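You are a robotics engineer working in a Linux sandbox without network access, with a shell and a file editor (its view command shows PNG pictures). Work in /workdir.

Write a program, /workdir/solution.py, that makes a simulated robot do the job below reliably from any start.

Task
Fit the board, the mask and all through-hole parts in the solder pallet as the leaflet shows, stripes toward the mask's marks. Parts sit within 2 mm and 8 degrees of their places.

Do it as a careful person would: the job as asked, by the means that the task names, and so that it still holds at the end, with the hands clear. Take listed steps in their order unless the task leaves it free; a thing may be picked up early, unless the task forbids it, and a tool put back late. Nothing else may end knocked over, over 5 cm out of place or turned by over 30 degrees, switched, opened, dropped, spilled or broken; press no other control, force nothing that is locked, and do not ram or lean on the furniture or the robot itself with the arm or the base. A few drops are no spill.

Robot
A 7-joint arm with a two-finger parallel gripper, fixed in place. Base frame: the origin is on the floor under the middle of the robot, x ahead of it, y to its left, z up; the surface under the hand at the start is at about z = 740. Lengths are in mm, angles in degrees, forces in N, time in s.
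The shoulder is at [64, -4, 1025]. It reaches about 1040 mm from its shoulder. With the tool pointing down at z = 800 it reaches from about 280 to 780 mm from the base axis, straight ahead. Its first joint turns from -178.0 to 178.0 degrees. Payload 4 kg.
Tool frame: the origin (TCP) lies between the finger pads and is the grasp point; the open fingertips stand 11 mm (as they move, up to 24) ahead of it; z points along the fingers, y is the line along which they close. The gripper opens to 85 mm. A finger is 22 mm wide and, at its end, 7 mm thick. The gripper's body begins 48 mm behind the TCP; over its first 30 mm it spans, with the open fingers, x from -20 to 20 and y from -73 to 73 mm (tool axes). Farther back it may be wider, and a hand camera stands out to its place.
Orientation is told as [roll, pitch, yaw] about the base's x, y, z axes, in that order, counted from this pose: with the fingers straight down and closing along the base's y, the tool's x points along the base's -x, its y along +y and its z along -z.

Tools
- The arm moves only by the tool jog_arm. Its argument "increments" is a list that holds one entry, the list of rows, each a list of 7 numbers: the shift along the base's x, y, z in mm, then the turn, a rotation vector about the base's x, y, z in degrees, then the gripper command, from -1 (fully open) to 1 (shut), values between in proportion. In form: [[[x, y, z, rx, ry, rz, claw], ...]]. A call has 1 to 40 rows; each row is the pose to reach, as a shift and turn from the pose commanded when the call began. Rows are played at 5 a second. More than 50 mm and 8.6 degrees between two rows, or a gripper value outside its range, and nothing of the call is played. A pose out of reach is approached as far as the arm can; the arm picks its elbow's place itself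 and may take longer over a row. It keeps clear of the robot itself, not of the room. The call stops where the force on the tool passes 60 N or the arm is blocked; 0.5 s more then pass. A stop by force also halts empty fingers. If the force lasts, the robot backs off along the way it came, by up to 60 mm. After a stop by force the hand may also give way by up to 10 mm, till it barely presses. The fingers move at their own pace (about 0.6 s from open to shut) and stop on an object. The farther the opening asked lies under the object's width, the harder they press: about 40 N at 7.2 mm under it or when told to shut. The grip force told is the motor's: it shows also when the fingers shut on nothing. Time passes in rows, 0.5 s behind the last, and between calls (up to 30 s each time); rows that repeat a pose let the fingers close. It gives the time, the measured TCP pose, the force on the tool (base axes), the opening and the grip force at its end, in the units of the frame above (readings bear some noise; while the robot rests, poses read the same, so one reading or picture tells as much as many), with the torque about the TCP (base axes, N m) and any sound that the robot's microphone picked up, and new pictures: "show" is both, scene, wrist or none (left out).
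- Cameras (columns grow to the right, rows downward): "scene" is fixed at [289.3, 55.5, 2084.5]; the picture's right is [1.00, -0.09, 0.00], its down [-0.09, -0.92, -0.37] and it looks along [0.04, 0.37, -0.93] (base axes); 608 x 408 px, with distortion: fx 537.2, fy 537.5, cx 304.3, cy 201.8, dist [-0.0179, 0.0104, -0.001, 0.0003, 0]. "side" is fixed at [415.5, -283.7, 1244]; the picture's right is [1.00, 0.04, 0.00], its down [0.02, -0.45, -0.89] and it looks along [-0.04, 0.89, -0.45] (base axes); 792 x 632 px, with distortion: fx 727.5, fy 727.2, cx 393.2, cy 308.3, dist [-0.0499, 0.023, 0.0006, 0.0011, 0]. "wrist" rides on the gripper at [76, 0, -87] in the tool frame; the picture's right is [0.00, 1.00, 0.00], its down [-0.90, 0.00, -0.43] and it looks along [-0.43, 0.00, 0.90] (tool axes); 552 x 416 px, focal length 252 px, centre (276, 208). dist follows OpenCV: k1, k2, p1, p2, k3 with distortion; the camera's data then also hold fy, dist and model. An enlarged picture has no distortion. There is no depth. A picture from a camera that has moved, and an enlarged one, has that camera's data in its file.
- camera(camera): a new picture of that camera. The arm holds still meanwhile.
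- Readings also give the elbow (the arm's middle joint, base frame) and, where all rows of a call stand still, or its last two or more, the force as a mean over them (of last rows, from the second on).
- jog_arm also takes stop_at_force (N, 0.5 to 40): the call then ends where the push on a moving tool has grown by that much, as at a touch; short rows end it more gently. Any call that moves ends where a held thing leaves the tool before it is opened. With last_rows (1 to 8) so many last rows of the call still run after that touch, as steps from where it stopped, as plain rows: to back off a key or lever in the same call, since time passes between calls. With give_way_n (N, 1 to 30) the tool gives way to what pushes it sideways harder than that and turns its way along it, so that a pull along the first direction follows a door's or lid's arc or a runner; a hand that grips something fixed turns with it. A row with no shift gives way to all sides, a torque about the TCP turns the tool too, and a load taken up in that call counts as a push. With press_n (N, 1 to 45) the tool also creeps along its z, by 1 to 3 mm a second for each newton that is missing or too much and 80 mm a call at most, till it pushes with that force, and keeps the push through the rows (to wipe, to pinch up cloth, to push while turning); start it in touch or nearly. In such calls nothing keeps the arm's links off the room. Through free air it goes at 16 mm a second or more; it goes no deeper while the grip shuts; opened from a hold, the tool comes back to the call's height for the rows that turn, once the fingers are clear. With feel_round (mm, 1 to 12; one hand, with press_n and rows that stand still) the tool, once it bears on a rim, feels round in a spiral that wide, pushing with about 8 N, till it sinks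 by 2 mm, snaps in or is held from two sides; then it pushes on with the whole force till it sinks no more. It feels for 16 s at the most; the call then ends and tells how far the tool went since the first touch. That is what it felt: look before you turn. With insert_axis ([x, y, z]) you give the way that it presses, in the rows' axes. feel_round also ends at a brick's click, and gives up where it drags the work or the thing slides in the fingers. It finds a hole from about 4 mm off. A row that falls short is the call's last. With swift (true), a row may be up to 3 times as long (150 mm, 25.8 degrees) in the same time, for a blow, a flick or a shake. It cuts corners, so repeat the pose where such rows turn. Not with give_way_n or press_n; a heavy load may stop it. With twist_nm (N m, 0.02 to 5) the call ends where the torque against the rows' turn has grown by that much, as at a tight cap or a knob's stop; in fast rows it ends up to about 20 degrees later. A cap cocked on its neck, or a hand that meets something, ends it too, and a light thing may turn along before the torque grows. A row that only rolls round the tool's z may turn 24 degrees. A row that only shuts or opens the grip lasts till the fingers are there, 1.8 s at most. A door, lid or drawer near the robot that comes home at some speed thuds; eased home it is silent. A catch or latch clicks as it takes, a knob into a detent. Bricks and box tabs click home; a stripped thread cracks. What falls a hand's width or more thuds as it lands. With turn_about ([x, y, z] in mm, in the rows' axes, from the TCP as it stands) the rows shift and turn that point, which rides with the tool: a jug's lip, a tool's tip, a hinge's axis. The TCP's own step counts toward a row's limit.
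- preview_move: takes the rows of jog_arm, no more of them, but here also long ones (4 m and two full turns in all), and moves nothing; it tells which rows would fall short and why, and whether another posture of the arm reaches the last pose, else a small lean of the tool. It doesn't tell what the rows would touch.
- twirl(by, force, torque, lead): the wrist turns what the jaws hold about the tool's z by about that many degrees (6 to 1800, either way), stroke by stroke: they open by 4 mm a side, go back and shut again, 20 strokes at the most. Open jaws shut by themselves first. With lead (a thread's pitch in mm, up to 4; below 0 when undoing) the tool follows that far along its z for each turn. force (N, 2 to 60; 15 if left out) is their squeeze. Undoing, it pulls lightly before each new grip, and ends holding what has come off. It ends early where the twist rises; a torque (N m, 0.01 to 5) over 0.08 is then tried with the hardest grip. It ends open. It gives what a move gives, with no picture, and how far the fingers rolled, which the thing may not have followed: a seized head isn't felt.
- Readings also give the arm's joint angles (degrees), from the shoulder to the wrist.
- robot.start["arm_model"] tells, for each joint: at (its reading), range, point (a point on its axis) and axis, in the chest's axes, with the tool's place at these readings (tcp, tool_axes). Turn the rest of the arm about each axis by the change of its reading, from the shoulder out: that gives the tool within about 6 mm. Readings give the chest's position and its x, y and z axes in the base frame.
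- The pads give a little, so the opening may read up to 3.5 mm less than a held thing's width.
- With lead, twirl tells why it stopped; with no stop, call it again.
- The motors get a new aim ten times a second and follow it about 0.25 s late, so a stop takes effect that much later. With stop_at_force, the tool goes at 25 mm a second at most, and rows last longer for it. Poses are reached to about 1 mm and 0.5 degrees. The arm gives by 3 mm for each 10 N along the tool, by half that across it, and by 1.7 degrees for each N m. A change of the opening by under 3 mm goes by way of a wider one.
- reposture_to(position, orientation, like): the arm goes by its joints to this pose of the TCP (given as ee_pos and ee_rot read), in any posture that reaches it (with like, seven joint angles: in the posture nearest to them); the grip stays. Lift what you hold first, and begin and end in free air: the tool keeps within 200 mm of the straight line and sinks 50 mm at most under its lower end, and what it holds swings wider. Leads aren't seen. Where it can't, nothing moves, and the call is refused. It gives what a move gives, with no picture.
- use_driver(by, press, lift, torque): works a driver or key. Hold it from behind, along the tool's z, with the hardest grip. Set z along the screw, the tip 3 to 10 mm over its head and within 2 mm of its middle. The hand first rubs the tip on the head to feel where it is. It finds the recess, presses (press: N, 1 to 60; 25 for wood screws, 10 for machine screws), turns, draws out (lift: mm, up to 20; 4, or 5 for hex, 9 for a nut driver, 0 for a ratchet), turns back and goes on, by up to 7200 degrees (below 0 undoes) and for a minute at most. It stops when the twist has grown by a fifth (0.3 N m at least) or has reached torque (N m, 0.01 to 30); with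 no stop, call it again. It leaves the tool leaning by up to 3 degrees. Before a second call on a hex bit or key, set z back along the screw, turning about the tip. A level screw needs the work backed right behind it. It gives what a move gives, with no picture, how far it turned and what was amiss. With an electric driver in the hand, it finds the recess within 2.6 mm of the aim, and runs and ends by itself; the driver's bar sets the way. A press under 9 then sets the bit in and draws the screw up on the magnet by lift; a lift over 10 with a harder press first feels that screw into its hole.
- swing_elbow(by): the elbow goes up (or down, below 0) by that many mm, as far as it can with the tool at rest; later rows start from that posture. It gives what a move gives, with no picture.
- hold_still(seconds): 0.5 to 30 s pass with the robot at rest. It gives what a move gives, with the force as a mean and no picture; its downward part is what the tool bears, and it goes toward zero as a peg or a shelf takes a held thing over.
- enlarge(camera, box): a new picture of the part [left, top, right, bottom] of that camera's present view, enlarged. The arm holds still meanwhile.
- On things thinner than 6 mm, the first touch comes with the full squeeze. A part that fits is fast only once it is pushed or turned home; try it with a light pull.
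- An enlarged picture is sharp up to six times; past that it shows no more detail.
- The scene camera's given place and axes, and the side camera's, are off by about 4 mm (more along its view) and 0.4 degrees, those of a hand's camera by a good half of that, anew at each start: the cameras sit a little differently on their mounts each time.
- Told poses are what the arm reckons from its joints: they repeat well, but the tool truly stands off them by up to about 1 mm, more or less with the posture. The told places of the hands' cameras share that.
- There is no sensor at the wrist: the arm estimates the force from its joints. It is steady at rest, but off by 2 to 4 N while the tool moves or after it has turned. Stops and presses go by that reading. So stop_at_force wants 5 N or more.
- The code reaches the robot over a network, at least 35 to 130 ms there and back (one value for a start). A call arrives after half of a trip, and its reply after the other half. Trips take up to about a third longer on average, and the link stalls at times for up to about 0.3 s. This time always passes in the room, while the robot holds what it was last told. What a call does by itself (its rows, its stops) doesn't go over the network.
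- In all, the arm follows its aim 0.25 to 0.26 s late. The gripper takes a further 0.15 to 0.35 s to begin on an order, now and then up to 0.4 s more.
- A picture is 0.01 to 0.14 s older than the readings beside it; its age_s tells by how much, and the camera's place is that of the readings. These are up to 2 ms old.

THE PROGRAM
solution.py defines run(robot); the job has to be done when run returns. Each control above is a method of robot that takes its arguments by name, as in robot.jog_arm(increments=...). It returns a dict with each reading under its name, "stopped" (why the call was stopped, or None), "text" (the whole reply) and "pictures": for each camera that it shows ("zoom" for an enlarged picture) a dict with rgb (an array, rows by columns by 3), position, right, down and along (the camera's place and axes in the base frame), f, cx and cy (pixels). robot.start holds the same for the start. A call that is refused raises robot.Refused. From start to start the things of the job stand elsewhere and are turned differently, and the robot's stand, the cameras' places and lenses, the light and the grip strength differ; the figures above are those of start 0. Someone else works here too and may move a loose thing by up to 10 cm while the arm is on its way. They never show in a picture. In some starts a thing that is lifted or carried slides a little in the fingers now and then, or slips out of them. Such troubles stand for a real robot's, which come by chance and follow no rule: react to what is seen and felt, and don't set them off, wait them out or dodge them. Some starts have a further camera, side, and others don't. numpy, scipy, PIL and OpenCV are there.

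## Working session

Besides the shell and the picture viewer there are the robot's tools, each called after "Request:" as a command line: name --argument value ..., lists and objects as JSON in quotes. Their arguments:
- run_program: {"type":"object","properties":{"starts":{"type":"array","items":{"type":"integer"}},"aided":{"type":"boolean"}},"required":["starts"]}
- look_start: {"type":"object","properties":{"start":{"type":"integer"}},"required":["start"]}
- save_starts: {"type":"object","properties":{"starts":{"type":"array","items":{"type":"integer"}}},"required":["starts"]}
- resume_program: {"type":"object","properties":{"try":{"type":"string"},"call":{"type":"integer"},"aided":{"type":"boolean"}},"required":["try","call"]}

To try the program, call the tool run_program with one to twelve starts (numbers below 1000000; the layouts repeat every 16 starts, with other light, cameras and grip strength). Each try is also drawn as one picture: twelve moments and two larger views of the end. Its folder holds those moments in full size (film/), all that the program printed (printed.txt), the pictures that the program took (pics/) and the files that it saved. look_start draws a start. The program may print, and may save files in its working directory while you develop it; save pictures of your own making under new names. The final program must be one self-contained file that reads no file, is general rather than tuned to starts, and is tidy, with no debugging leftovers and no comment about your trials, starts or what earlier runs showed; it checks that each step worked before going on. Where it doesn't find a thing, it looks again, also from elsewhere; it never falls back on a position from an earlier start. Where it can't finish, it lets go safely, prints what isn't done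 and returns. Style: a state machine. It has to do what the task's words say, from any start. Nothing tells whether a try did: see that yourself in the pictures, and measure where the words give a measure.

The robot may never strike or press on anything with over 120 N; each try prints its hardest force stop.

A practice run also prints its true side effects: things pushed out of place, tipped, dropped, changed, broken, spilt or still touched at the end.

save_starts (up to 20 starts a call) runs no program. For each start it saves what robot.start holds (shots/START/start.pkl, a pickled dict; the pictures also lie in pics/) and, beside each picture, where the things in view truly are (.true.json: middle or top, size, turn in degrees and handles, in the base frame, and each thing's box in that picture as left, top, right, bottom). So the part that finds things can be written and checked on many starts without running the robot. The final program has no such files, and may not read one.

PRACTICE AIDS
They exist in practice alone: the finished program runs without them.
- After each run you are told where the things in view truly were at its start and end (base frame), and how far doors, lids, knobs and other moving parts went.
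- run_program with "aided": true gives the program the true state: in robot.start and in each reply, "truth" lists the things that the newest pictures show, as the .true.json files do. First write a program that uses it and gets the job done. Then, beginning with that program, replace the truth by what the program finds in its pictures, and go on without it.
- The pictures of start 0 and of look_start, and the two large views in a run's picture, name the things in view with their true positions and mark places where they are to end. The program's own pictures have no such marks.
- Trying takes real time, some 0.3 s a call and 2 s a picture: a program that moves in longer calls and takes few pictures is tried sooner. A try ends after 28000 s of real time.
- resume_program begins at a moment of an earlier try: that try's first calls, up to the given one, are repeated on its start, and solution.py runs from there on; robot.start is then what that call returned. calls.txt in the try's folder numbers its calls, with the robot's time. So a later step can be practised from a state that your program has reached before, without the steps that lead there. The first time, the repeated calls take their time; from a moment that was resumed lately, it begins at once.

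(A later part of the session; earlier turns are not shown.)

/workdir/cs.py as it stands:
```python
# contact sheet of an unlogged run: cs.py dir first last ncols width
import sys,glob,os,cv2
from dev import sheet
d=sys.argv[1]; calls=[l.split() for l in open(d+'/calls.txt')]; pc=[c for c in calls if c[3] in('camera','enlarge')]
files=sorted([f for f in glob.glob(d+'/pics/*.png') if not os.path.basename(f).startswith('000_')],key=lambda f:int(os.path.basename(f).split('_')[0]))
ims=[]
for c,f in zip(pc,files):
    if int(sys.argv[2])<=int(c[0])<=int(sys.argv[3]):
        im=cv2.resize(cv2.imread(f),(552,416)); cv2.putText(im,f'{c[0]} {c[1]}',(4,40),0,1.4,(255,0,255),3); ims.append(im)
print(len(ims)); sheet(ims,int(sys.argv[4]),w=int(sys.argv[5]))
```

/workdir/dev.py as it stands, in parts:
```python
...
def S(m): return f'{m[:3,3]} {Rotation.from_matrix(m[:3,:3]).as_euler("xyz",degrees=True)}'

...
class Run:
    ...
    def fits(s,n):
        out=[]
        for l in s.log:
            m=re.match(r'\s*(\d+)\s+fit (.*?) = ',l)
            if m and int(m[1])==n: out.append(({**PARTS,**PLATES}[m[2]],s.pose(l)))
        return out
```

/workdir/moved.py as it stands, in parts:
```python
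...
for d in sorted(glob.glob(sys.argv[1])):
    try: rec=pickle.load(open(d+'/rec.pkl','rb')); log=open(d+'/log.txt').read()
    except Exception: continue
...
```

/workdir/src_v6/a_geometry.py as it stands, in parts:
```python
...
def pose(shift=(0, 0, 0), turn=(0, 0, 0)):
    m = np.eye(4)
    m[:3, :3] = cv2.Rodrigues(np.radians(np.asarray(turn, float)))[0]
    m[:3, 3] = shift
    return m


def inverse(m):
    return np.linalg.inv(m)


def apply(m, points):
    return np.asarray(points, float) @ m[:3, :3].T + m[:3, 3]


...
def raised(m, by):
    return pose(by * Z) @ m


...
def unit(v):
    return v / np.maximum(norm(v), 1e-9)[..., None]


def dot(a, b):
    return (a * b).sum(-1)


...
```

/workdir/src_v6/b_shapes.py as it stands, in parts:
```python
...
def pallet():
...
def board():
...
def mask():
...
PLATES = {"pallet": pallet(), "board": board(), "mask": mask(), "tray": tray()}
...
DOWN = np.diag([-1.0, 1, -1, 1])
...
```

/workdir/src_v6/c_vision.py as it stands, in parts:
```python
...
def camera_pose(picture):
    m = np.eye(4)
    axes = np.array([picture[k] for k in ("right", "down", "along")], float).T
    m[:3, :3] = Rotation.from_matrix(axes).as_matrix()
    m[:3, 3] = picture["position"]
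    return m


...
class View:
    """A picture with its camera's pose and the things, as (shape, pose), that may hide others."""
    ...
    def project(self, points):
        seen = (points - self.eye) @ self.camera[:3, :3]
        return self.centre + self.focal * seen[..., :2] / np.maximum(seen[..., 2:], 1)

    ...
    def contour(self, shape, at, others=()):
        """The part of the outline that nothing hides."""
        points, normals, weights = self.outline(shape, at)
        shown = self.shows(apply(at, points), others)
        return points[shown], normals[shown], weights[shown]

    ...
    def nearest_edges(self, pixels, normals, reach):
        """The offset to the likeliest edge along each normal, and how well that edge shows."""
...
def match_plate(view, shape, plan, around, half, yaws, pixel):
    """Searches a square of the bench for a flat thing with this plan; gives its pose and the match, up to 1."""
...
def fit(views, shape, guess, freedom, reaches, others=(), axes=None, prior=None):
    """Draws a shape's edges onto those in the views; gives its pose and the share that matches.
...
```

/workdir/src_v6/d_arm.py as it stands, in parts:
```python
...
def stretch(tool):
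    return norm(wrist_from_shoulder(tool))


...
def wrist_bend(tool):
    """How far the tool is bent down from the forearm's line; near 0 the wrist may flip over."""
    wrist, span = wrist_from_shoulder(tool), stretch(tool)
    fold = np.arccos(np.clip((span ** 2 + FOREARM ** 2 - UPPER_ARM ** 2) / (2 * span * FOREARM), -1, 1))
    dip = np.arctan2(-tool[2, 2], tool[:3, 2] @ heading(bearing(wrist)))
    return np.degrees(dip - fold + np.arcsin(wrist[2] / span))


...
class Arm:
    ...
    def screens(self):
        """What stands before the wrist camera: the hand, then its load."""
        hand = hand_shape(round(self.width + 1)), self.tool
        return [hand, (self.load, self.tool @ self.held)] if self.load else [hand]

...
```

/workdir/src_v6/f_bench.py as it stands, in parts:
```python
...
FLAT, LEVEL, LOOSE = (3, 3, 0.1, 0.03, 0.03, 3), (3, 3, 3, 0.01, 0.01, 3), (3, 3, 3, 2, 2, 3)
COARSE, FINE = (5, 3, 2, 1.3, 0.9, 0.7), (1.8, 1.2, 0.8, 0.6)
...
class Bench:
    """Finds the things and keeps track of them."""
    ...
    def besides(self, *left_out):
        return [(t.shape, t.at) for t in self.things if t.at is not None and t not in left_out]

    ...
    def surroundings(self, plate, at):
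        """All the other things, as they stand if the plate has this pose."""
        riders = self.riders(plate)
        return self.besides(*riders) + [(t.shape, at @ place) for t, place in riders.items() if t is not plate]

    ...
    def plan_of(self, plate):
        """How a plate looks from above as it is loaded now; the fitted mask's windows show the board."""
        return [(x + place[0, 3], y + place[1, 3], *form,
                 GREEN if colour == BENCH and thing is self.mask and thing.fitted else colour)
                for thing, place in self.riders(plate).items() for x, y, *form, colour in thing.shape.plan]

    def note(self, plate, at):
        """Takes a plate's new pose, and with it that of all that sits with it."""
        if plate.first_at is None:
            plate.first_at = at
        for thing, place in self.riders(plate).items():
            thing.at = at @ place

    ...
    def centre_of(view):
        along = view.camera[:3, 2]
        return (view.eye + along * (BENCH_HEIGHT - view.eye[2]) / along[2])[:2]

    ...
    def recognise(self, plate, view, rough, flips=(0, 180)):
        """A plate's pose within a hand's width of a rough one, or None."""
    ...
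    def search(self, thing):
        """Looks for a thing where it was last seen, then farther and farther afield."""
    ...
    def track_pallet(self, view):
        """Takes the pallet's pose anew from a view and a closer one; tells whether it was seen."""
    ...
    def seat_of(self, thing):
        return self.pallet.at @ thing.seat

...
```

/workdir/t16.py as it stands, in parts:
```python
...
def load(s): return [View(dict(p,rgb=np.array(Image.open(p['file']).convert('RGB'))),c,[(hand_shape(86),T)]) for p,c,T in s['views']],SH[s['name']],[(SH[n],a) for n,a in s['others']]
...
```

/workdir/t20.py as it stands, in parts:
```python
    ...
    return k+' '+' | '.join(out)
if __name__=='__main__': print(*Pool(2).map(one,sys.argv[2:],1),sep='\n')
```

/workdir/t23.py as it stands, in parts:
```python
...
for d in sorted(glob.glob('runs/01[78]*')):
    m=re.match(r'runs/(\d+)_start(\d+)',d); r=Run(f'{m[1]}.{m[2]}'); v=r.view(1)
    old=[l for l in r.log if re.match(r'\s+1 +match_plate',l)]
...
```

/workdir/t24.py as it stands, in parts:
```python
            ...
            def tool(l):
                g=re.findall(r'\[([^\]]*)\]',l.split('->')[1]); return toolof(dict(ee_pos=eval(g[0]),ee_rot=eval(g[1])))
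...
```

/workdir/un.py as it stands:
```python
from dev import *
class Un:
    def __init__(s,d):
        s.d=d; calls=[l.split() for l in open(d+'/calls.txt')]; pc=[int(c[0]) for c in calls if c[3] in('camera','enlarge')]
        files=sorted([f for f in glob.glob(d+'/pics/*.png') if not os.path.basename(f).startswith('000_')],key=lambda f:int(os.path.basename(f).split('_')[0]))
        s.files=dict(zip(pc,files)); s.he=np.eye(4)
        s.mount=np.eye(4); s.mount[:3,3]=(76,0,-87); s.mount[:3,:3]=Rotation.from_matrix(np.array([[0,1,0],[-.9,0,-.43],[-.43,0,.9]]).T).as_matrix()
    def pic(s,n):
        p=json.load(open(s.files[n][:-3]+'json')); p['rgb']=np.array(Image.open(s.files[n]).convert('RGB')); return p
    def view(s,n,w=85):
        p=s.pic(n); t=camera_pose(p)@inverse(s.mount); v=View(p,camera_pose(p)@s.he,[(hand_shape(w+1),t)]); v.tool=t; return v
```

```bash
cd /workdir && cat > t31.py <<'E'
from un import *
u=Un('runs/027_start21611'); u.he,P=pickle.load(open('/tmp/t30.pkl','rb'))
b=Bench(None); b.calibrated=True; b.board.fitted=b.mask.fitted=True; b.note(b.pallet,P)
for n in u.files:
    if n<66: continue
    v=u.view(n); p=u.pic(n)
    at,sh=fit([v],b.mask.shape,b.mask.at,FLAT,COARSE,b.besides(b.mask))
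    at2,sh2=fit([v],b.pallet.shape,P,FLAT,COARSE,b.besides(b.pallet))
    print(n,S(v.tool@DOWN),p['age_s'],'mask',(at-b.mask.at)[:2,3],round(sh,2),'pal',(at2-P)[:2,3],round(sh2,2), round(stretch(v.tool)), round(wrist_bend(v.tool)))
E
python3 t31.py; python3 cs.py runs/027_start21611 117 243 8 240
```

```text
66 [ 57.99 803.88 859.09] [ -17.52   18.03 -136.45] 0.025 mask [0. 0.] 0 pal [0. 0.] 0 683 50
68 [ 86.39 874.59 819.67] [   0.25   50.04 -133.57] 0.03 mask [0. 0.] 0 pal [0. 0.] 0 717 40
70 [ 88.07 874.89 771.37] [   0.23   50.03 -133.6 ] 0.034 mask [0. 0.] 0 pal [0. 0.] 0 719 37
75 [261.09 555.53 828.46] [  -0.24   49.68 -145.86] 0.017 mask [-1.12 -2.71] 0.25 pal [1.34 4.34] 0.64 422 -12
76 [261.09 555.53 828.36] [  -0.24   49.68 -145.85] 0.042 mask [-1.05 -2.76] 0.26 pal [1.26 4.21] 0.98 422 -12
85 [261.88 555.61 827.68] [  -0.03   50.06 -145.79] 0.039 mask [ 1.74 -2.08] 0.24 pal [ 2.15 -0.53] 0.29 422 -12
86 [261.88 555.59 827.57] [  -0.02   50.05 -145.78] 0.046 mask [ 0.95 -1.2 ] 0.24 pal [5.93 2.39] 0.91 422 -12
93 [264.57 554.67 828.14] [   0.62   50.26 -145.2 ] 0.014 mask [-0.47  0.54] 0.2 pal [0.59 0.73] 0.22 421 -12
94 [264.57 554.68 828.24] [   0.62   50.26 -145.21] 0.042 mask [-0.22  0.3 ] 0.23 pal [4.76 3.49] 0.89 421 -12
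102 [270.3  540.16 863.94] [ -11.02   16.62 -147.2 ] 0.015 mask [0.93 0.09] 0.75 pal [0.02 0.01] 0.59 492 27
103 [270.31 540.16 863.83] [ -11.02   16.62 -147.2 ] 0.027 mask [1.13 0.33] 0.77 pal [ 1.88 -1.03] 0.78 492 27
105 [266.19 536.37 876.04] [ -11.03   16.62 -147.2 ] 0.021 mask [ 0.96 -0.1 ] 0.75 pal [ 0.23 -0.14] 0.66 491 29
110 [195.83 559.07 883.41] [  33.25   19.06 -107.03] 0.018 mask [0.87 4.26] 0.86 pal [0.13 3.42] 0.7 540 47
112 [301.63 575.25 927.81] [   0.14    0.29 -112.38] 0.044 mask [1.11 4.59] 0.81 pal [0.95 4.55] 0.94 658 78
114 [362.42 489.28 882.13] [ -33.31   18.97 -118.74] 0.026 mask [2.65 2.23] 0.58 pal [0.36 5.63] 0.93 539 47
116 [272.85 508.65 900.95] [  -0.18   24.96 -112.85] 0.035 mask [0.98 4.54] 0.85 pal [-2.58  2.27] 0.67 449 21
118 [323.95 598.15 820.65] [  0.16   0.19 -55.9 ] 0.015 mask [0.95 5.  ] 0.76 pal [0.82 5.  ] 0.68 661 69
120 [323.83 598.59 784.58] [  0.14   0.17 -55.91] 0.034 mask [0.74 4.68] 0.73 pal [2.51 1.7 ] 0.92 657 65
124 [360.06 541.03 830.45] [ -0.14  -0.04 -55.45] 0.025 mask [ 1.24 -0.82] 0.21 pal [-1.47 -1.42] 0.23 630 64
125 [360.06 541.03 830.45] [ -0.14  -0.04 -55.45] 0.014 mask [ 0.42 -0.27] 0.19 pal [-0.76  0.1 ] 0.32 630 64
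128 [385.91 464.88 830.34] [ -0.12  -0.03 -55.42] 0.042 mask [1.72 0.36] 0.13 pal [0.4  4.82] 0.42 580 57
129 [385.9  464.88 830.24] [ -0.12  -0.03 -55.42] 0.025 mask [-0.3   2.63] 0.11 pal [-6.44  0.17] 0.34 580 57
132 [411.23 389.95 830.48] [ -0.13  -0.06 -55.42] 0.035 mask [0. 0.] 0 pal [-0.28  4.51] 0.66 538 51
135 [309.27 390.77 868.21] [  -7.75   18.53 -146.93] 0.045 mask [ 0.04 -1.15] 0.16 pal [0.13 0.09] 0.28 382 17
136 [ 121.75  319.11 1679.22] [   0.     43.96 -127.43] 0.038 mask [0.34 0.03] 0.38 pal [0.56 4.31] 0.64 892 145
137 [309.26 390.77 868.21] [  -7.76   18.53 -146.93] 0.047 mask [ 0.1  -1.15] 0.15 pal [0.09 0.07] 0.27 382 17
140 [ 121.75  319.11 1679.22] [   0.     43.96 -127.43] 0.031 mask [ 0.71 -0.55] 0.39 pal [0.69 4.1 ] 0.74 892 145
141 [454.43 121.28 999.97] [  0.13   0.17 -35.04] 0.043 mask [0. 0.] 0 pal [0. 0.] 0 501 68
144 [ 121.75  319.11 1679.22] [   0.     43.96 -127.43] 0.029 mask [ 0.87 -0.77] 0.4 pal [0.68 4.12] 0.73 892 145
145 [ 81.77 462.6  999.4 ] [ 0.12  0.15 29.79] 0.02 mask [-3.4  -1.33] 0.16 pal [-0.99  2.4 ] 0.24 543 71
147 [ 121.75  319.11 1679.22] [   0.     43.96 -127.43] 0.029 mask [ 0.63 -0.41] 0.39 pal [0.64 4.2 ] 0.69 892 145
148 [302.15 359.45 999.65] [ 0.08 -0.03  0.25] 0.028 mask [-2.14 -2.32] 0.26 pal [0.1  4.67] 0.68 518 69
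151 [360.95 545.18 830.72] [  0.1   -0.09 -55.32] 0.03 mask [0.65 0.46] 0.16 pal [-0.22 -1.06] 0.23 633 65
160 [309.62 391.16 863.07] [  -7.58   18.29 -147.  ] 0.046 mask [ 1.61 -0.31] 0.35 pal [-2.83  1.89] 0.78 382 16
161 [ 121.75  319.11 1679.22] [   0.     43.96 -127.43] 0.016 mask [1.65 2.06] 0.42 pal [0.63 4.04] 0.75 892 145
162 [309.63 391.17 863.16] [  -7.58   18.29 -147.01] 0.041 mask [ 1.59 -0.26] 0.36 pal [-2.84  1.92] 0.79 382 16
165 [ 121.75  319.11 1679.22] [   0.     43.96 -127.43] 0.041 mask [1.64 2.15] 0.4 pal [0.63 4.02] 0.74 892 145
166 [453.58 121.35 999.75] [ -0.04   0.34 -35.29] 0.043 mask [0. 0.] 0 pal [0. 0.] 0 502 68
168 [ 121.75  319.11 1679.22] [   0.     43.96 -127.43] 0.022 mask [1.65 2.12] 0.4 pal [0.6  4.02] 0.72 892 145
169 [ 81.61 462.68 999.45] [-0.16  0.26 29.82] 0.027 mask [1.83 4.62] 0.47 pal [-5.16  1.06] 0.81 545 71
171 [ 121.75  319.11 1679.22] [   0.     43.96 -127.43] 0.026 mask [1.68 2.1 ] 0.41 pal [0.57 4.13] 0.65 892 145
172 [302.58 359.63 999.89] [-0.01  0.08 -0.19] 0.037 mask [3.42 1.36] 0.44 pal [0.26 5.06] 0.93 519 69
175 [266.39 541.67 876.75] [ -11.12   16.52 -147.07] 0.042 mask [1.37 4.1 ] 0.71 pal [-1.18  2.53] 0.61 496 29
177 [196.22 563.07 883.5 ] [  33.33   19.03 -107.01] 0.023 mask [-0.87  2.11] 0.52 pal [1.31 3.32] 0.85 545 48
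179 [301.78 580.11 928.84] [  -0.09    0.04 -112.53] 0.038 mask [1.37 4.56] 0.83 pal [1.33 4.58] 0.93 664 79
181 [363.13 494.56 883.15] [ -33.24   18.77 -118.2 ] 0.044 mask [3.02 1.62] 0.55 pal [0.6  5.12] 0.9 546 48
183 [273.76 513.29 901.46] [  -0.     24.95 -112.71] 0.033 mask [1.46 4.16] 0.85 pal [-1.7   2.04] 0.65 454 22
185 [324.93 597.51 819.86] [ -0.26   0.03 -55.74] 0.026 mask [1.13 4.46] 0.76 pal [1.13 4.52] 0.69 663 69
187 [324.8  598.51 784.13] [ -0.26   0.05 -55.76] 0.015 mask [1.39 4.7 ] 0.75 pal [3.15 2.15] 0.92 659 65
191 [410.97 389.57 830.25] [ -0.18  -0.04 -55.76] 0.041 mask [0. 0.] 0 pal [0.2  4.15] 0.64 538 51
194 [308.75 391.32 868.14] [  -7.67   18.48 -146.96] 0.016 mask [ 0.67 -2.12] 0.17 pal [0.19 0.14] 0.27 382 17
195 [ 121.75  319.11 1679.22] [   0.     43.96 -127.43] 0.039 mask [ 0.67 -0.45] 0.37 pal [0.57 4.23] 0.63 892 145
196 [308.75 391.34 868.13] [  -7.67   18.48 -146.96] 0.037 mask [-0.37 -0.62] 0.15 pal [0.18 0.13] 0.27 382 17
199 [ 121.75  319.11 1679.22] [   0.     43.96 -127.43] 0.024 mask [ 0.73 -0.65] 0.41 pal [0.72 4.07] 0.74 892 145
200 [454.09 121.25 999.85] [  0.07  -0.11 -34.95] 0.042 mask [0. 0.] 0 pal [0. 0.] 0 501 68
203 [ 121.75  319.11 1679.22] [   0.     43.96 -127.43] 0.048 mask [ 0.65 -0.53] 0.4 pal [0.69 4.08] 0.74 892 145
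204 [ 81.88 462.56 999.78] [-0.03  0.16 29.77] 0.023 mask [-2.99 -1.54] 0.18 pal [0.36 4.97] 0.26 544 71
206 [ 121.75  319.11 1679.22] [   0.     43.96 -127.43] 0.025 mask [ 0.79 -0.69] 0.41 pal [0.64 4.12] 0.7 892 145
207 [ 302.25  360.19 1000.  ] [-0.16 -0.3   0.02] 0.03 mask [-1.44 -2.01] 0.25 pal [0.84 4.82] 0.7 519 69
210 [361.76 545.13 830.19] [  0.15  -0.07 -55.34] 0.029 mask [ 2.07 -1.34] 0.2 pal [0.37 2.28] 0.25 633 65
218 [309.41 390.76 862.88] [  -7.72   18.44 -147.09] 0.037 mask [ 1.56 -1.3 ] 0.37 pal [-2.21  1.26] 0.78 381 16
219 [ 121.75  319.11 1679.22] [   0.     43.96 -127.43] 0.028 mask [1.56 1.94] 0.41 pal [0.62 3.98] 0.71 892 145
220 [309.41 390.78 862.98] [  -7.73   18.44 -147.1 ] 0.019 mask [ 1.59 -1.23] 0.37 pal [-2.24  1.32] 0.78 381 16
223 [ 121.75  319.11 1679.22] [   0.     43.96 -127.43] 0.042 mask [1.59 1.89] 0.41 pal [0.61 3.97] 0.72 892 145
224 [ 453.9   121.22 1000.01] [  0.04   0.07 -35.  ] 0.031 mask [0. 0.] 0 pal [0. 0.] 0 501 68
226 [ 121.75  319.11 1679.22] [   0.     43.96 -127.43] 0.033 mask [1.57 1.98] 0.4 pal [0.62 3.99] 0.72 892 145
227 [  81.56  462.63 1000.08] [ 0.15  0.09 29.74] 0.037 mask [1.99 4.11] 0.51 pal [-4.82  0.39] 0.81 543 71
229 [ 121.75  319.11 1679.22] [   0.     43.96 -127.43] 0.043 mask [1.65 1.84] 0.41 pal [0.59 4.08] 0.66 892 145
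230 [301.92 359.4  999.96] [-0.04  0.18 -0.19] 0.037 mask [1.34 4.39] 0.57 pal [0.26 4.69] 0.93 519 69
233 [267.02 541.97 875.76] [ -11.49   16.4  -147.38] 0.039 mask [-0.25  2.22] 0.44 pal [-0.65  2.15] 0.61 495 29
235 [197.18 563.27 883.16] [  33.     19.   -106.78] 0.036 mask [-0.32  1.99] 0.52 pal [2.08 3.3 ] 0.87 543 47
237 [302.52 580.05 927.95] [  -0.03    0.11 -112.68] 0.038 mask [1.86 4.4 ] 0.83 pal [1.99 4.4 ] 0.94 663 79
239 [363.8  493.89 882.78] [ -33.15   19.01 -118.57] 0.021 mask [3.39 1.04] 0.55 pal [0.96 4.65] 0.78 543 47
241 [273.97 513.34 901.22] [  -0.19   24.85 -112.81] 0.046 mask [1.72 3.95] 0.88 pal [-1.34  1.79] 0.66 454 22
58
```

View /workdir/v/a.png

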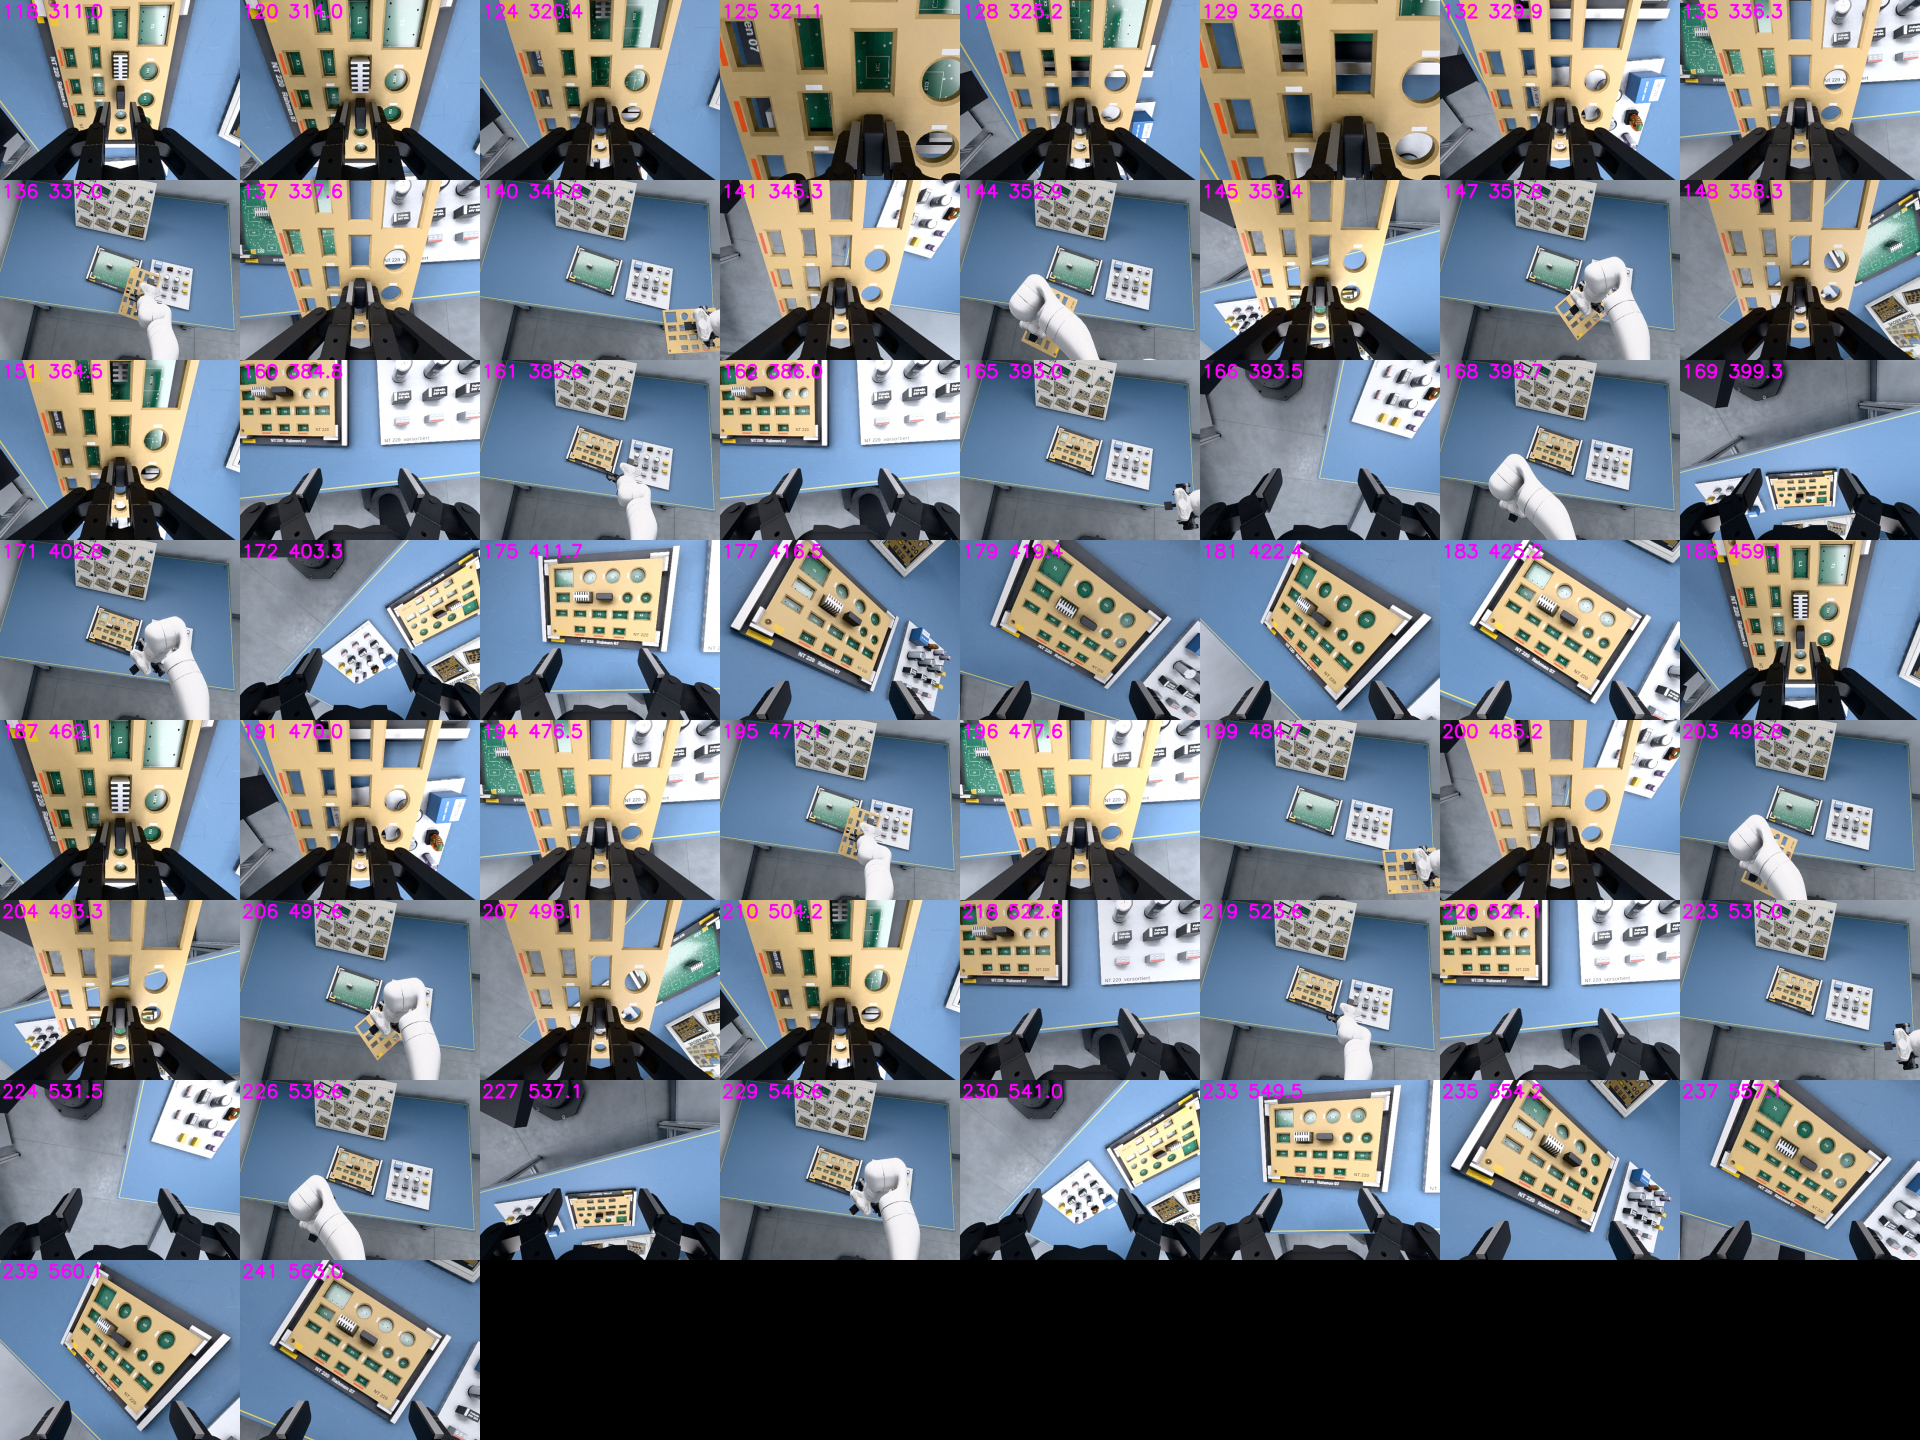

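```bash
cd /workdir && cat src/e_grips.py
```

```text
# ---------------------------------------------------------------- choosing a grip

LET_GO = 4  # by how much the fingers open to let go
ROOM = 2.4  # a gap between the hand and other things that is ample


@dataclass(eq=False)
class Berth:
    """A place to put a thing: its pose on a plate (or, with none, on the bench), how deep it is sunk
    there, the cost of the detour and, once it is reckoned, the merit of the move that leads on from it.
    """
    plate: "Thing"
    place: np.ndarray
    sunk: float
    detour: float
    prospect: float = None

    @property
    def at(self):
        return self.plate.at @ self.place if self.plate else self.place


@dataclass
class Grip:
    """The tool's pose in a thing's frame, the width held and the opening to come in with."""
    tool: np.ndarray
    width: int
    opening: int


def squared(at, shape, tool):
    """A thing's pose once the closing pads have turned it square and pushed it to their middle."""
    pivot, across = apply(at, shape.handle[0]), tool[:3, 1]
    if abs(across @ at[:3, 2]) > 0.7:
        return at
    closing = bearing(across @ at[:3, :3])
    side = at[:3, :3] @ heading(closing if shape.round else closing - wrapped(closing, 90))
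    return pose(across * dot(tool[:3, 3] - pivot, across)) @ turned(at, np.degrees(np.cross(side, across)), pivot)


def hand_clearance(tool, openings, obstacles):
    return min(clearance(apply(tool, hand_skin(opening)), obstacles) for opening in openings)


def letting_go(tool, width, obstacles):
    """The gap left when the fingers open, and the pose for that: a little toward the freer side."""
    options = []
    for side in (0, -1, 1):
        shifted = tool @ pose(side * Y)
        options.append((min(hand_clearance(shifted, [width + LET_GO], obstacles), ROOM), shifted))
        if options[0][0] > 1:
            break
    return max(options, key=lambda option: round(option[0], 1))


def intrusion(tool, fence):
    """How far the hand reaches over ground where something stands that isn't known, from 0 to 1."""
    marks = apply(tool, [(85, 0, -104), (0, 0, -120), (0, 0, -250), (0, 55, -70), (0, -55, -70)])
    return 1 - norm(marks[:, None, :2] - fence[:, :2]).min(initial=35) / 35


def awkwardness(tool, fence):
    """A cost for leaning, twisting and stretching the arm; endless where the pose won't do."""
    lean, turn, span = tilt_of(tool @ DOWN), abs(wrist_turn(tool)), max(stretch(tool), stretch(raised(tool, 55)))
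    if lean > 68 or turn > 140 or not 330 < span < 722:
        return np.inf
    strains = lean / 120, turn / 500, max(span - 670, 0) / 100, np.clip(15 - wrist_bend(tool), 0, 30) / 70
    return lean / 1000 + norm(strains) ** 2 + 3 * intrusion(tool, fence) ** 2


def closings(shape, at):
    """The ways to pinch a thing: a frame whose y is the closing line, the width, points to cover, a cost."""
    middle, half, is_round = shape.handle
    core = lattice(*[np.linspace(-0.95, 0.95, n) for n in (7, 7, 21)]) * half
    first = bearing(at[2]) + 90 if is_round and 5 < tilt_of(at) < 175 else 0
    for angle in first + np.arange(0, 360, 30 if is_round else 90):
        width = 2 * (half[0] if is_round else abs(heading(angle) @ half))
        lever, unsteady = abs(middle @ heading(angle + 90)), shape.wobble > 1 and width < shape.size[1]
        yield pose(middle, (angle - 90) * Z), round(width), core * (Z if is_round else 1), lever / 100 + 1.3 * unsteady
    for angle in (-90, 90):
        yield pose(shape.middle - PIN / 2 * Z, angle * X), round(shape.size[2] + PIN), core, 1.5


def possible_grips(shape, at, goal, sunk, fence):
    """Grips, as (merit, tool pose, width), that suit the arm at both of the thing's poses."""
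    places = lattice(spread(16, 4), [0], spread(14, 1))
    found = []
    for closing, width, core, drawback in closings(shape, at):
        slopes = [abs((m @ closing)[2, 1]) for m in (at, goal)]
        if max(slopes) > 0.6:
            continue
        back = pose(-fingertip(width) * Z)
        for pitch in range(-180, 180, 5):
            frame = closing @ pose(turn=pitch * Y) @ DOWN
            if max((m @ frame)[2, 2] for m in (at, goal)) > -0.3:
                continue
            cost = drawback + norm(slopes) ** 2 + sum(awkwardness(m @ frame @ back, fence) for m in (at, goal))
            if cost == np.inf:
                continue
            inside = core @ frame[:3, :3] - places[:, None]
            held = ((abs(inside[..., 0]) < 10.5) & (inside[..., 2] < -0.5)).mean(1)
            merit = -0.12 / np.clip(held, 0.01, 0.65) - cost - abs(places[:, 0]) / 150
            tips = apply(frame, places[:, None] + (11 * X, -11 * X))
            usable = held > 0.15
            for m, floor in ((at, 0), (goal, sunk)):
                usable &= apply(m, tips)[..., 2].min(1) > apply(m, shape.spots[:, :3])[:, 2].min() + floor + 1.2
            found += [(merit[i], frame @ pose(places[i]) @ back, width) for i in np.flatnonzero(usable)]
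    return sorted(found, key=lambda entry: -entry[0])


def choose_grip(shape, at, berths, obstacles, fence):
    """The best grip for a thing, the berth to take it to and their merit; the grip is None if none will do.

    A berth that is a detour counts only if a further move leads on from it.
    """
    rooms = {}

    def room(tool, width, play):
        key = tool.tobytes(), play
        if key not in rooms:
            rooms[key] = min(hand_clearance(at @ tool, [width, width + 2 * play], obstacles), ROOM)
        return rooms[key]

    def grip_for(berth, to_beat):
        grip = None
        for merit, tool, width in possible_grips(shape, at, berth.at, berth.sunk, fence):
            if merit - berth.detour <= to_beat:
                break
            if room(tool, width, 2) <= 0.5:
                continue
            gap = letting_go(berth.at @ tool, width, obstacles)[0]
            if gap < -0.6 or shape.distance(apply(tool, hand_skin(width + LET_GO))).min() < 1.4:
                continue
            for play in (6, 4, 3, 2):
                spare = room(tool, width, play)
                total = merit - berth.detour - 0.12 * (2 * ROOM - spare - gap) - 0.005 * (6 - play) ** 2
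                if spare > 0.5 and total > to_beat:
                    grip, to_beat = Grip(tool, width, width + 2 * play), total
                if spare == ROOM:
                    break
        return grip, to_beat

    best, best_merit = (None, None), -np.inf
    for berth in berths:
        if -berth.detour > best_merit:
            grip, merit = grip_for(berth, best_merit)
            if grip and berth.prospect is None:
                onward = [other for other in berths if other.detour <= berth.detour - 1]
                berth.prospect = choose_grip(shape, berth.at, onward, obstacles, fence)[2] / 2 if onward else 0
            if grip and merit + berth.prospect > best_merit:
                best, best_merit = (grip, berth), merit + berth.prospect
    return *best, best_merit


def choose_berth(held, width, planned, berths, obstacles, fence):
    """The berth that suits a thing best, as it has come to sit in the fingers."""
    def cost(berth):
        tool = berth.at @ inverse(held)
        strain = awkwardness(tool, fence)
        if strain == np.inf or letting_go(tool, width, obstacles)[0] < -2:
            return np.inf
        return berth.detour + strain / 2 + 0.6 * (berth is not planned)

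    return min([planned, *berths], key=cost)
```

```bash
cd /workdir && cat > t32.py <<'E'
from un import *
u=Un('runs/027_start21611'); u.he,P=pickle.load(open('/tmp/t30.pkl','rb'))
T=pose((311.4,604.1,737.95),-55.6*Z)
class A:
    q=[]
    def look(s,*a): return s.q.pop(0)
a=A(); b=Bench(a); b.calibrated=True; b.board.fitted=True; b.note(b.pallet,T)
b.note(b.tray,pose((504,365,738),-51*Z))
M=b.seat_of(b.mask); held=inverse(u.view(120).tool)@M
def lv(n,held=held,w=10):
    v=u.view(n,w); v.screens.append((b.mask.shape,v.tool@held)); return v
def shown(v,at): return v.contour(b.pallet.shape,at,b.surroundings(b.pallet,at))[2].sum()*2.5
b.note(b.pallet,P)
for n in (124,128):
    v=lv(n); a.q=[lv(n+1)]; at,sh=fit([v],b.pallet.shape,b.pallet.at,FLAT,COARSE[1:],b.besides(b.pallet)); print(n,'first',S(at),sh,shown(v,at), 'true shown',shown(v,T))
    r=b.recognise(b.pallet,v,b.pallet.at,(0,)); print('  recog',None if r is None else (S(r),shown(v,r)))
    print('  ',b.track_pallet(v),S(b.pallet.at),shown(v,b.pallet.at))
b.note(b.pallet,T)
for n in (136,140,144,147,161,165,168):
    p=u.pic(n); v=View(p,camera_pose(p))
    for mf in (False,True):
        b.mask.fitted=mf
        at,sc=match_plate(v,b.pallet.shape,b.plan_of(b.pallet),np.r_[b.centre_of(v),740],650,range(0,360,8),8); print(n,mf,S(at),round(sc,2))
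E
python3 t32.py; cat src/z_dev.py
```

```text
124 first [310.02 599.47 737.97] [  0.     0.   -55.36] 0 0.0 true shown 0.0
  recog ('[335.63 524.53 737.97] [  0.     0.   -55.84]', np.float64(245.0))
   True [335.66 524.55 737.97] [  0.     0.   -55.82] 245.0
128 first [335.66 524.55 737.97] [  0.     0.   -55.82] 0 0.0 true shown 142.5
  recog ('[376.07 427.2  737.97] [  0.    0.  -55.8]', np.float64(227.5))
   True [368.25 438.82 737.97] [  0.     0.   -55.78] 232.5
136 False [300.64 611.08 740.  ] [  0.   0. -56.] 0.27
136 True [488.83  15.68 740.  ] [  0.   0. 128.] 0.39
140 False [305.12 604.45 740.  ] [  0.   0. -56.] 0.38
140 True [305.12 604.45 740.  ] [  0.   0. -56.] 0.48
144 False [305.12 604.45 740.  ] [  0.   0. -56.] 0.39
144 True [305.12 604.45 740.  ] [  0.   0. -56.] 0.46
147 False [305.12 604.45 740.  ] [  0.   0. -56.] 0.36
147 True [299.49 608.86 740.  ] [  0.   0. 128.] 0.4
161 False [ 162.46 1264.06  740.  ] [   0.    0. -136.] 0.26
161 True [305.12 604.45 740.  ] [  0.   0. -56.] 0.79
165 False [ 162.46 1264.06  740.  ] [   0.    0. -136.] 0.26
165 True [305.12 604.45 740.  ] [  0.   0. -56.] 0.81
168 False [ 162.46 1264.06  740.  ] [   0.    0. -136.] 0.27
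168 True [305.12 604.45 740.  ] [  0.   0. -56.] 0.81


# ---- development wrapper (not part of the final program)
import warnings; warnings.simplefilter("ignore")
import pickle as _pk, time as _tm, traceback as _tb
np.set_printoptions(suppress=True, precision=2, linewidth=200)
_G = dict(n=0, t=0, log=None, rec=[], job=None, fits=[])
def _S(m): return 'None' if m is None else f'{m[:3,3]} {Rotation.from_matrix(m[:3,:3]).as_euler("xyz",degrees=True)}'
def _log(*a): print(f"{_G['n']:3d}", *a, file=_G['log'], flush=True)
def _name(shape): return next((k for k, v in {**PARTS, **PLATES}.items() if v is shape), '?')
def _fmt(r):
    if isinstance(r, np.ndarray) and r.shape == (4, 4): return _S(r)
    if isinstance(r, (tuple, list)): return '(' + ', '.join(_fmt(x) for x in r[:4]) + ')'
    if isinstance(r, float): return f'{r:.2f}'
    if isinstance(r, Grip): return f'Grip {_S(r.tool @ DOWN)} {r.width} {r.opening}'
    if isinstance(r, Berth): return f'Berth {r.detour:.2f} {_S(r.at)}'
    if isinstance(r, Shape): return _name(r)
    if isinstance(r, Thing): return r.name
    if callable(r): return r.__name__
    return str(r)[:80]
class _Robot:
    def __init__(s, r): s._r = r; s.start = r.start; s.Refused = r.Refused; s._keep('start', {}, r.start)
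    def _keep(s, k, kw, r):
        d = dict(r); d['pictures'] = {c: {a: b for a, b in p.items() if a != 'rgb'} for c, p in (r.get('pictures') or {}).items()}; _G['rec'].append((k, kw, d))
    def __getattr__(s, k):
        def f(**kw):
            _G['n'] += 1
            try: r = getattr(s._r, k)(**kw)
            except s.Refused as e:
                _G['rec'].append((k, kw, str(e))); _log('  REFUSED', k, e); print('REFUSED', _G['n'], e); raise
            s._keep(k, kw, r)
            if 'ee_pos' in r:
                _G['t'] = r['t']; rows = kw.get('increments', [[[0]*7]])[0]
                _log('     ', k[:3], len(rows), np.round(rows[-1], 1), kw.get('stop_at_force', ''), '->', r['ee_pos'], r['ee_rot'], 'F', r['force'], 'w', r['width'], 'j7', round(r['joint angles'][6]), 't', r['t'], r['stopped'] or '', r.get('sound') or '')
                extra = {a: b for a, b in r.items() if a not in s.start and not a.startswith(('joints allow', 'mean force'))}
                if r['stopped'] or extra: _log('  !!', r['stopped'], extra)
            return r
        return f
def _wrap(owner, name, indent='    '):
    g = owner if isinstance(owner, dict) else None
    f = g[name] if g else getattr(owner, name)
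    def w(*a, **k):
        t0 = _tm.process_time(); r = f(*a, **k)
        extra = ''
        if name == 'fit': extra = 'd ' + _S(inverse(a[2]) @ r[0]); _G.get('keep') and _G['fits'].append((_G['n'], a[0], a[1], r[0], r[1], a[5] if len(a) > 5 else ()))
        if name == 'in_hand' and r is not None:
            T = a[0].arm.tool; c = a[1].shape.handle[0]; e = T @ a[0].arm.held; extra = f'slid {(apply(r, c) - apply(e, c)) @ T[:3, :3]} {turn_of(r @ inverse(e)) @ T[:3, :3]}'
        _log(indent, name, *[_fmt(x) for x in a if isinstance(x, (Shape, Thing))], '=', _fmt(r), extra, f'{_tm.process_time() - t0:.1f}s' if _tm.process_time() - t0 > .5 else '')
        return r
    w.__name__ = name
    if g: g[name] = w
    else: setattr(owner, name, w)
def _state(name):
    f = getattr(Job, name)
    def w(self):
        _G['job'] = self
        _log('==', name.upper(), self.thing and f'{self.steps.index(self.thing)} {self.thing.name}', 't', _G['t'])
        _G.setdefault('trail', []).append((name, self.thing and self.steps.index(self.thing), _G['n']))
        if name in _HOOKS: _HOOKS[name](self)
        if name == 'insert' and self.steps.index(self.thing) in _PUT_BACK: _PUT_BACK.remove(self.steps.index(self.thing)); return self.put_back
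        return f(self)
    w.__name__ = name
    setattr(Job, name, w)
_DROP = 0
_PUT_BACK = []
def _drop(job):
    g = _G.setdefault('rng', np.random.default_rng(int(job.robot.start['pictures']['wrist']['rgb'].sum()) + _SEED))
    seen = _G.setdefault('dropped', set())
    if job.thing in seen: return
    seen.add(job.thing); u, part = g.uniform(), g.uniform(0, 0.9)
    if u > _DROP: return
    arm = job.arm; arm.slide(raised(arm.aim, 8), 4)
    poses = arm.route(arm.cleared(job.tool_for(job.berth.at)), False)[:38]
    k = int(part * (len(poses) - 3)); claw = 1 - 2 * (job.grip.width + 10) / OPEN
    rows = [np.r_[(p - arm.aim)[:3, 3], turn_of(p @ inverse(arm.aim)), 1 if i < k else claw].tolist() for i, p in enumerate(poses[:k + 4])]
    arm.read(job.robot.jog_arm(increments=[rows])); arm.aim = arm.tool; arm.free_moves = 0
    _log('  DROPPED', k, len(poses))
    raise Slipped
_SEED = 2
_SHAKE = 0
def _shake(which):
    def hook(job):
        g = _G.setdefault('rng', np.random.default_rng(int(job.robot.start['pictures']['wrist']['rgb'].sum()) + _SEED))
        seen = _G.setdefault('shaken', set()); b = job.bench
        if (job.thing, which) in seen or job.thing.is_part and g.uniform() > _SHAKE: return seen.add((job.thing, which))
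        seen.add((job.thing, which))
        p = b.pallet if which == 'carry' else b.tray if job.thing.is_part else job.thing
        d, a = heading(g.uniform(0, 360)) * g.uniform(20, 100), g.uniform(-20, 20)
        if d @ unit(p.at[:3, 3] * (1, 1, 0)) > 10 and p is not b.tray: d = -d
        b.note(p, pose(d) @ p.at @ pose(turn=a * Z)); _log('  SHAKEN', p.name, d, a); _G['trail'].append(('S' + p.name, job.steps.index(job.thing), 0))
    return hook
_HOOKS = {'carry': _drop} if _DROP else {'carry': _shake('carry'), 'approach': _shake('approach')} if _SHAKE else {}
for _n in ('fit', 'find_pose', 'choose_berth', 'match_plate', 'mount_error', 'choose_grip', 'stripe_turned'): _wrap(globals(), _n)
_slid = Bench.slid
def _slid2(self, p, v, at):
    r = _slid(self, p, v, at)
    if r is not at: _log('  SLID', p.name, _S(at), _S(r)); print('SLID', _G['n'], p.name, (r - at)[:2, 3])
    return r
Bench.slid = _slid2
for _n in 'locate_plate calibrate track_pallet confirm in_hand sits search identify track_tray'.split():
    if hasattr(Bench, _n): _wrap(Bench, _n, '  ')
_wrap(Job, 'height_left', '  ')
for _n in 'survey calibrate choose locate search approach grasp carry align insert coax release verify after_slip inspect assess retire report back_off set_down put_back review'.split():
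    if hasattr(Job, _n): _state(_n)
_run = run
def run(robot, log='log.txt'):
    _G['log'] = open(log, 'w'); t0 = _tm.time()
    try: _run(_Robot(robot))
    except Exception:
        print(_tb.format_exc()[-900:]); _log(_tb.format_exc())
    if log == 'log.txt': _pk.dump(_G['rec'], open('rec.pkl', 'wb'))
    by = {}
    for n, i, c in _G['trail']:
        if n != 'choose': by.setdefault(i, []).append(n)
    for i, v in by.items():
        if i is not None and ' '.join(x for x in v if x != 'plan').replace('locate approach', 'approach', int(i < 2)) != 'approach grasp carry align insert release verify': print(i, ' '.join(x[:5] for x in v).replace('appro grasp carry align inser', 'MOVE').replace('appro grasp carry after', 'DROP').replace('locat asses', 'loc').replace('relea verif', 'ok')[:(90 if _DROP else 400)])
    print('calls', _G['n'], 't', _G['t'], 'real', round(_tm.time() - t0), 'cpu', round(_tm.process_time()))
```

```bash
cd /workdir && nproc && cat > t33.py <<'E'
from un import *
from multiprocessing import Pool
def pinned(view, shape, at, others):
    points, normals, weights = view.contour(shape, at, others)
    pixels = view.project(apply(at, points))
    offset, strength = view.nearest_edges(pixels, normals, 0)
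    matched = weights * (strength > 0) * (abs(offset) < 1.2)
    across = abs(dot(unit(view.project(apply(at, points + X)) - pixels), normals)) > 0.3
    return np.array([matched @ across, matched @ ~across, weights@across, weights@~across]) * shape.step
def one(d):
    m=re.search(r'(\d+)_start(\d+)',d); out=[]
    try: r=Run(f'{int(m[1])}.{m[2]}')
    except Exception as e: return out
    st=''
    for l in r.log:
        if ' == ' in l: st=l.split('==')[1].split(' t ')[0]
        if 'track_pallet = True' in l or 'locate_plate' in l and '= True' in l:
            n=int(l.split()[0]); f=r.fits(n)
            if not f: continue
            idx=r.log.index(l); prev=[x for x in r.log[:idx] if re.match(r'\s*\d+\s+fit ',x)][-1]; name=prev.split('fit ')[1].split(' =')[0]; at=r.pose(prev)
            k=n
            while r.rec[k][0]!='camera': k-=1
            if n-k>2: continue
            v=r.view(k,None if n>17 else np.eye(4)); out.append((d[-16:],n,st,name,pinned(v,PLATES[name],at,[])))
    return out
if __name__=='__main__':
    ds=[d for d in sorted(glob.glob('runs/0[12]*')) if os.path.exists(d+'/rec.pkl')][-24:]
    res=sum(Pool(4).map(one,ds),[])
    for name in PLATES:
        rs=sorted([x for x in res if x[3]==name],key=lambda x:min(x[4][:2])); print(name,len(rs))
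        for x in rs[:(14 if name=='pallet' else 4)]: print('  ',*x)
    u=Un('runs/027_start21611'); u.he,P=pickle.load(open('/tmp/t30.pkl','rb'))
    T=pose((311.4,604.1,737.95),-55.6*Z); held=inverse(u.view(120).tool)@raised(T,11.6)
    for n,at in ((124,pose([335.66,524.55,737.97],-55.82*Z)),(128,pose([368.25,438.82,737.97],-55.78*Z))):
        v=u.view(n,10); v.screens.append((PLATES['mask'],v.tool@held)); print(n,pinned(v,PLATES['pallet'],at,[]))
E
python3 t33.py
```

```text
2
pallet 187
   uns/020_start121 72  ALIGN 1 mask pallet [ 94.75 391.75 629.5  501.5 ]
   uns/020_start121 110  ALIGN 1 mask pallet [ 98.25 379.   601.   501.5 ]
   uns/020_start140 34  ALIGN 0 board pallet [259.5 112.5 344.5 277.5]
   uns/019_start140 34  ALIGN 0 board pallet [237.  117.5 329.5 275. ]
   uns/021_start151 35  ALIGN 0 board pallet [179.75 126.5  295.5  359.  ]
   uns/019_start121 35  ALIGN 0 board pallet [403.75 135.   489.25 272.5 ]
   uns/020_start121 35  ALIGN 0 board pallet [386.25 140.   485.   272.5 ]
   uns/020_start130 35  ALIGN 0 board pallet [396.   155.   468.75 265.  ]
   uns/019_start130 35  ALIGN 0 board pallet [400.25 157.5  475.5  265.  ]
   uns/021_start113 69  ALIGN 0 board pallet [402.25 166.75 640.5  539.75]
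   uns/021_start113 34  ALIGN 0 board pallet [190.25 381.5  317.75 586.5 ]
   s/028_start21611 71  ALIGN 1 mask pallet [235.   193.25 365.25 825.5 ]
   uns/020_start113 153  ALIGN 0 board pallet [394.25 193.75 663.   609.  ]
   uns/020_start113 160  ALIGN 0 board pallet [397.  197.  653.  626.5]
board 47
   uns/021_start170 23  LOCATE 0 board board [380.  430.  390.  457.5]
   uns/021_start170 29  LOCATE 0 board board [382.5 440.  390.  465. ]
   s/026_start11205 21  LOCATE 0 board board [382.5 427.5 385.  450. ]
   uns/018_start115 22  LOCATE 0 board board [385.  425.  387.5 445. ]
mask 520
   uns/021_start151 475  ALIGN 14 screw terminal mask [130.5 288.5 186.5 305.5]
   uns/017_start111 98  VERIFY 3 large capacitor mask [404.  137.5 474.5 193.5]
   uns/020_start130 173  VERIFY 3 large capacitor mask [443. 141. 501. 195.]
   uns/017_start111 136  VERIFY 5 large capacitor mask [316.  145.5 494.  200. ]
tray 87
   runs/017_start2 17  CALIBRATE None tray [  2.5  17.5 417.5 392.5]
   uns/020_start140 17  CALIBRATE None tray [  5.   92.5 420.  407.5]
   uns/019_start140 17  CALIBRATE None tray [  7.5  92.5 420.  407.5]
   uns/021_start151 17  CALIBRATE None tray [187.5  47.5 402.5 262.5]
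124 [  0. 235.   0. 245.]
128 [  0.  222.5   7.5 225. ]
```

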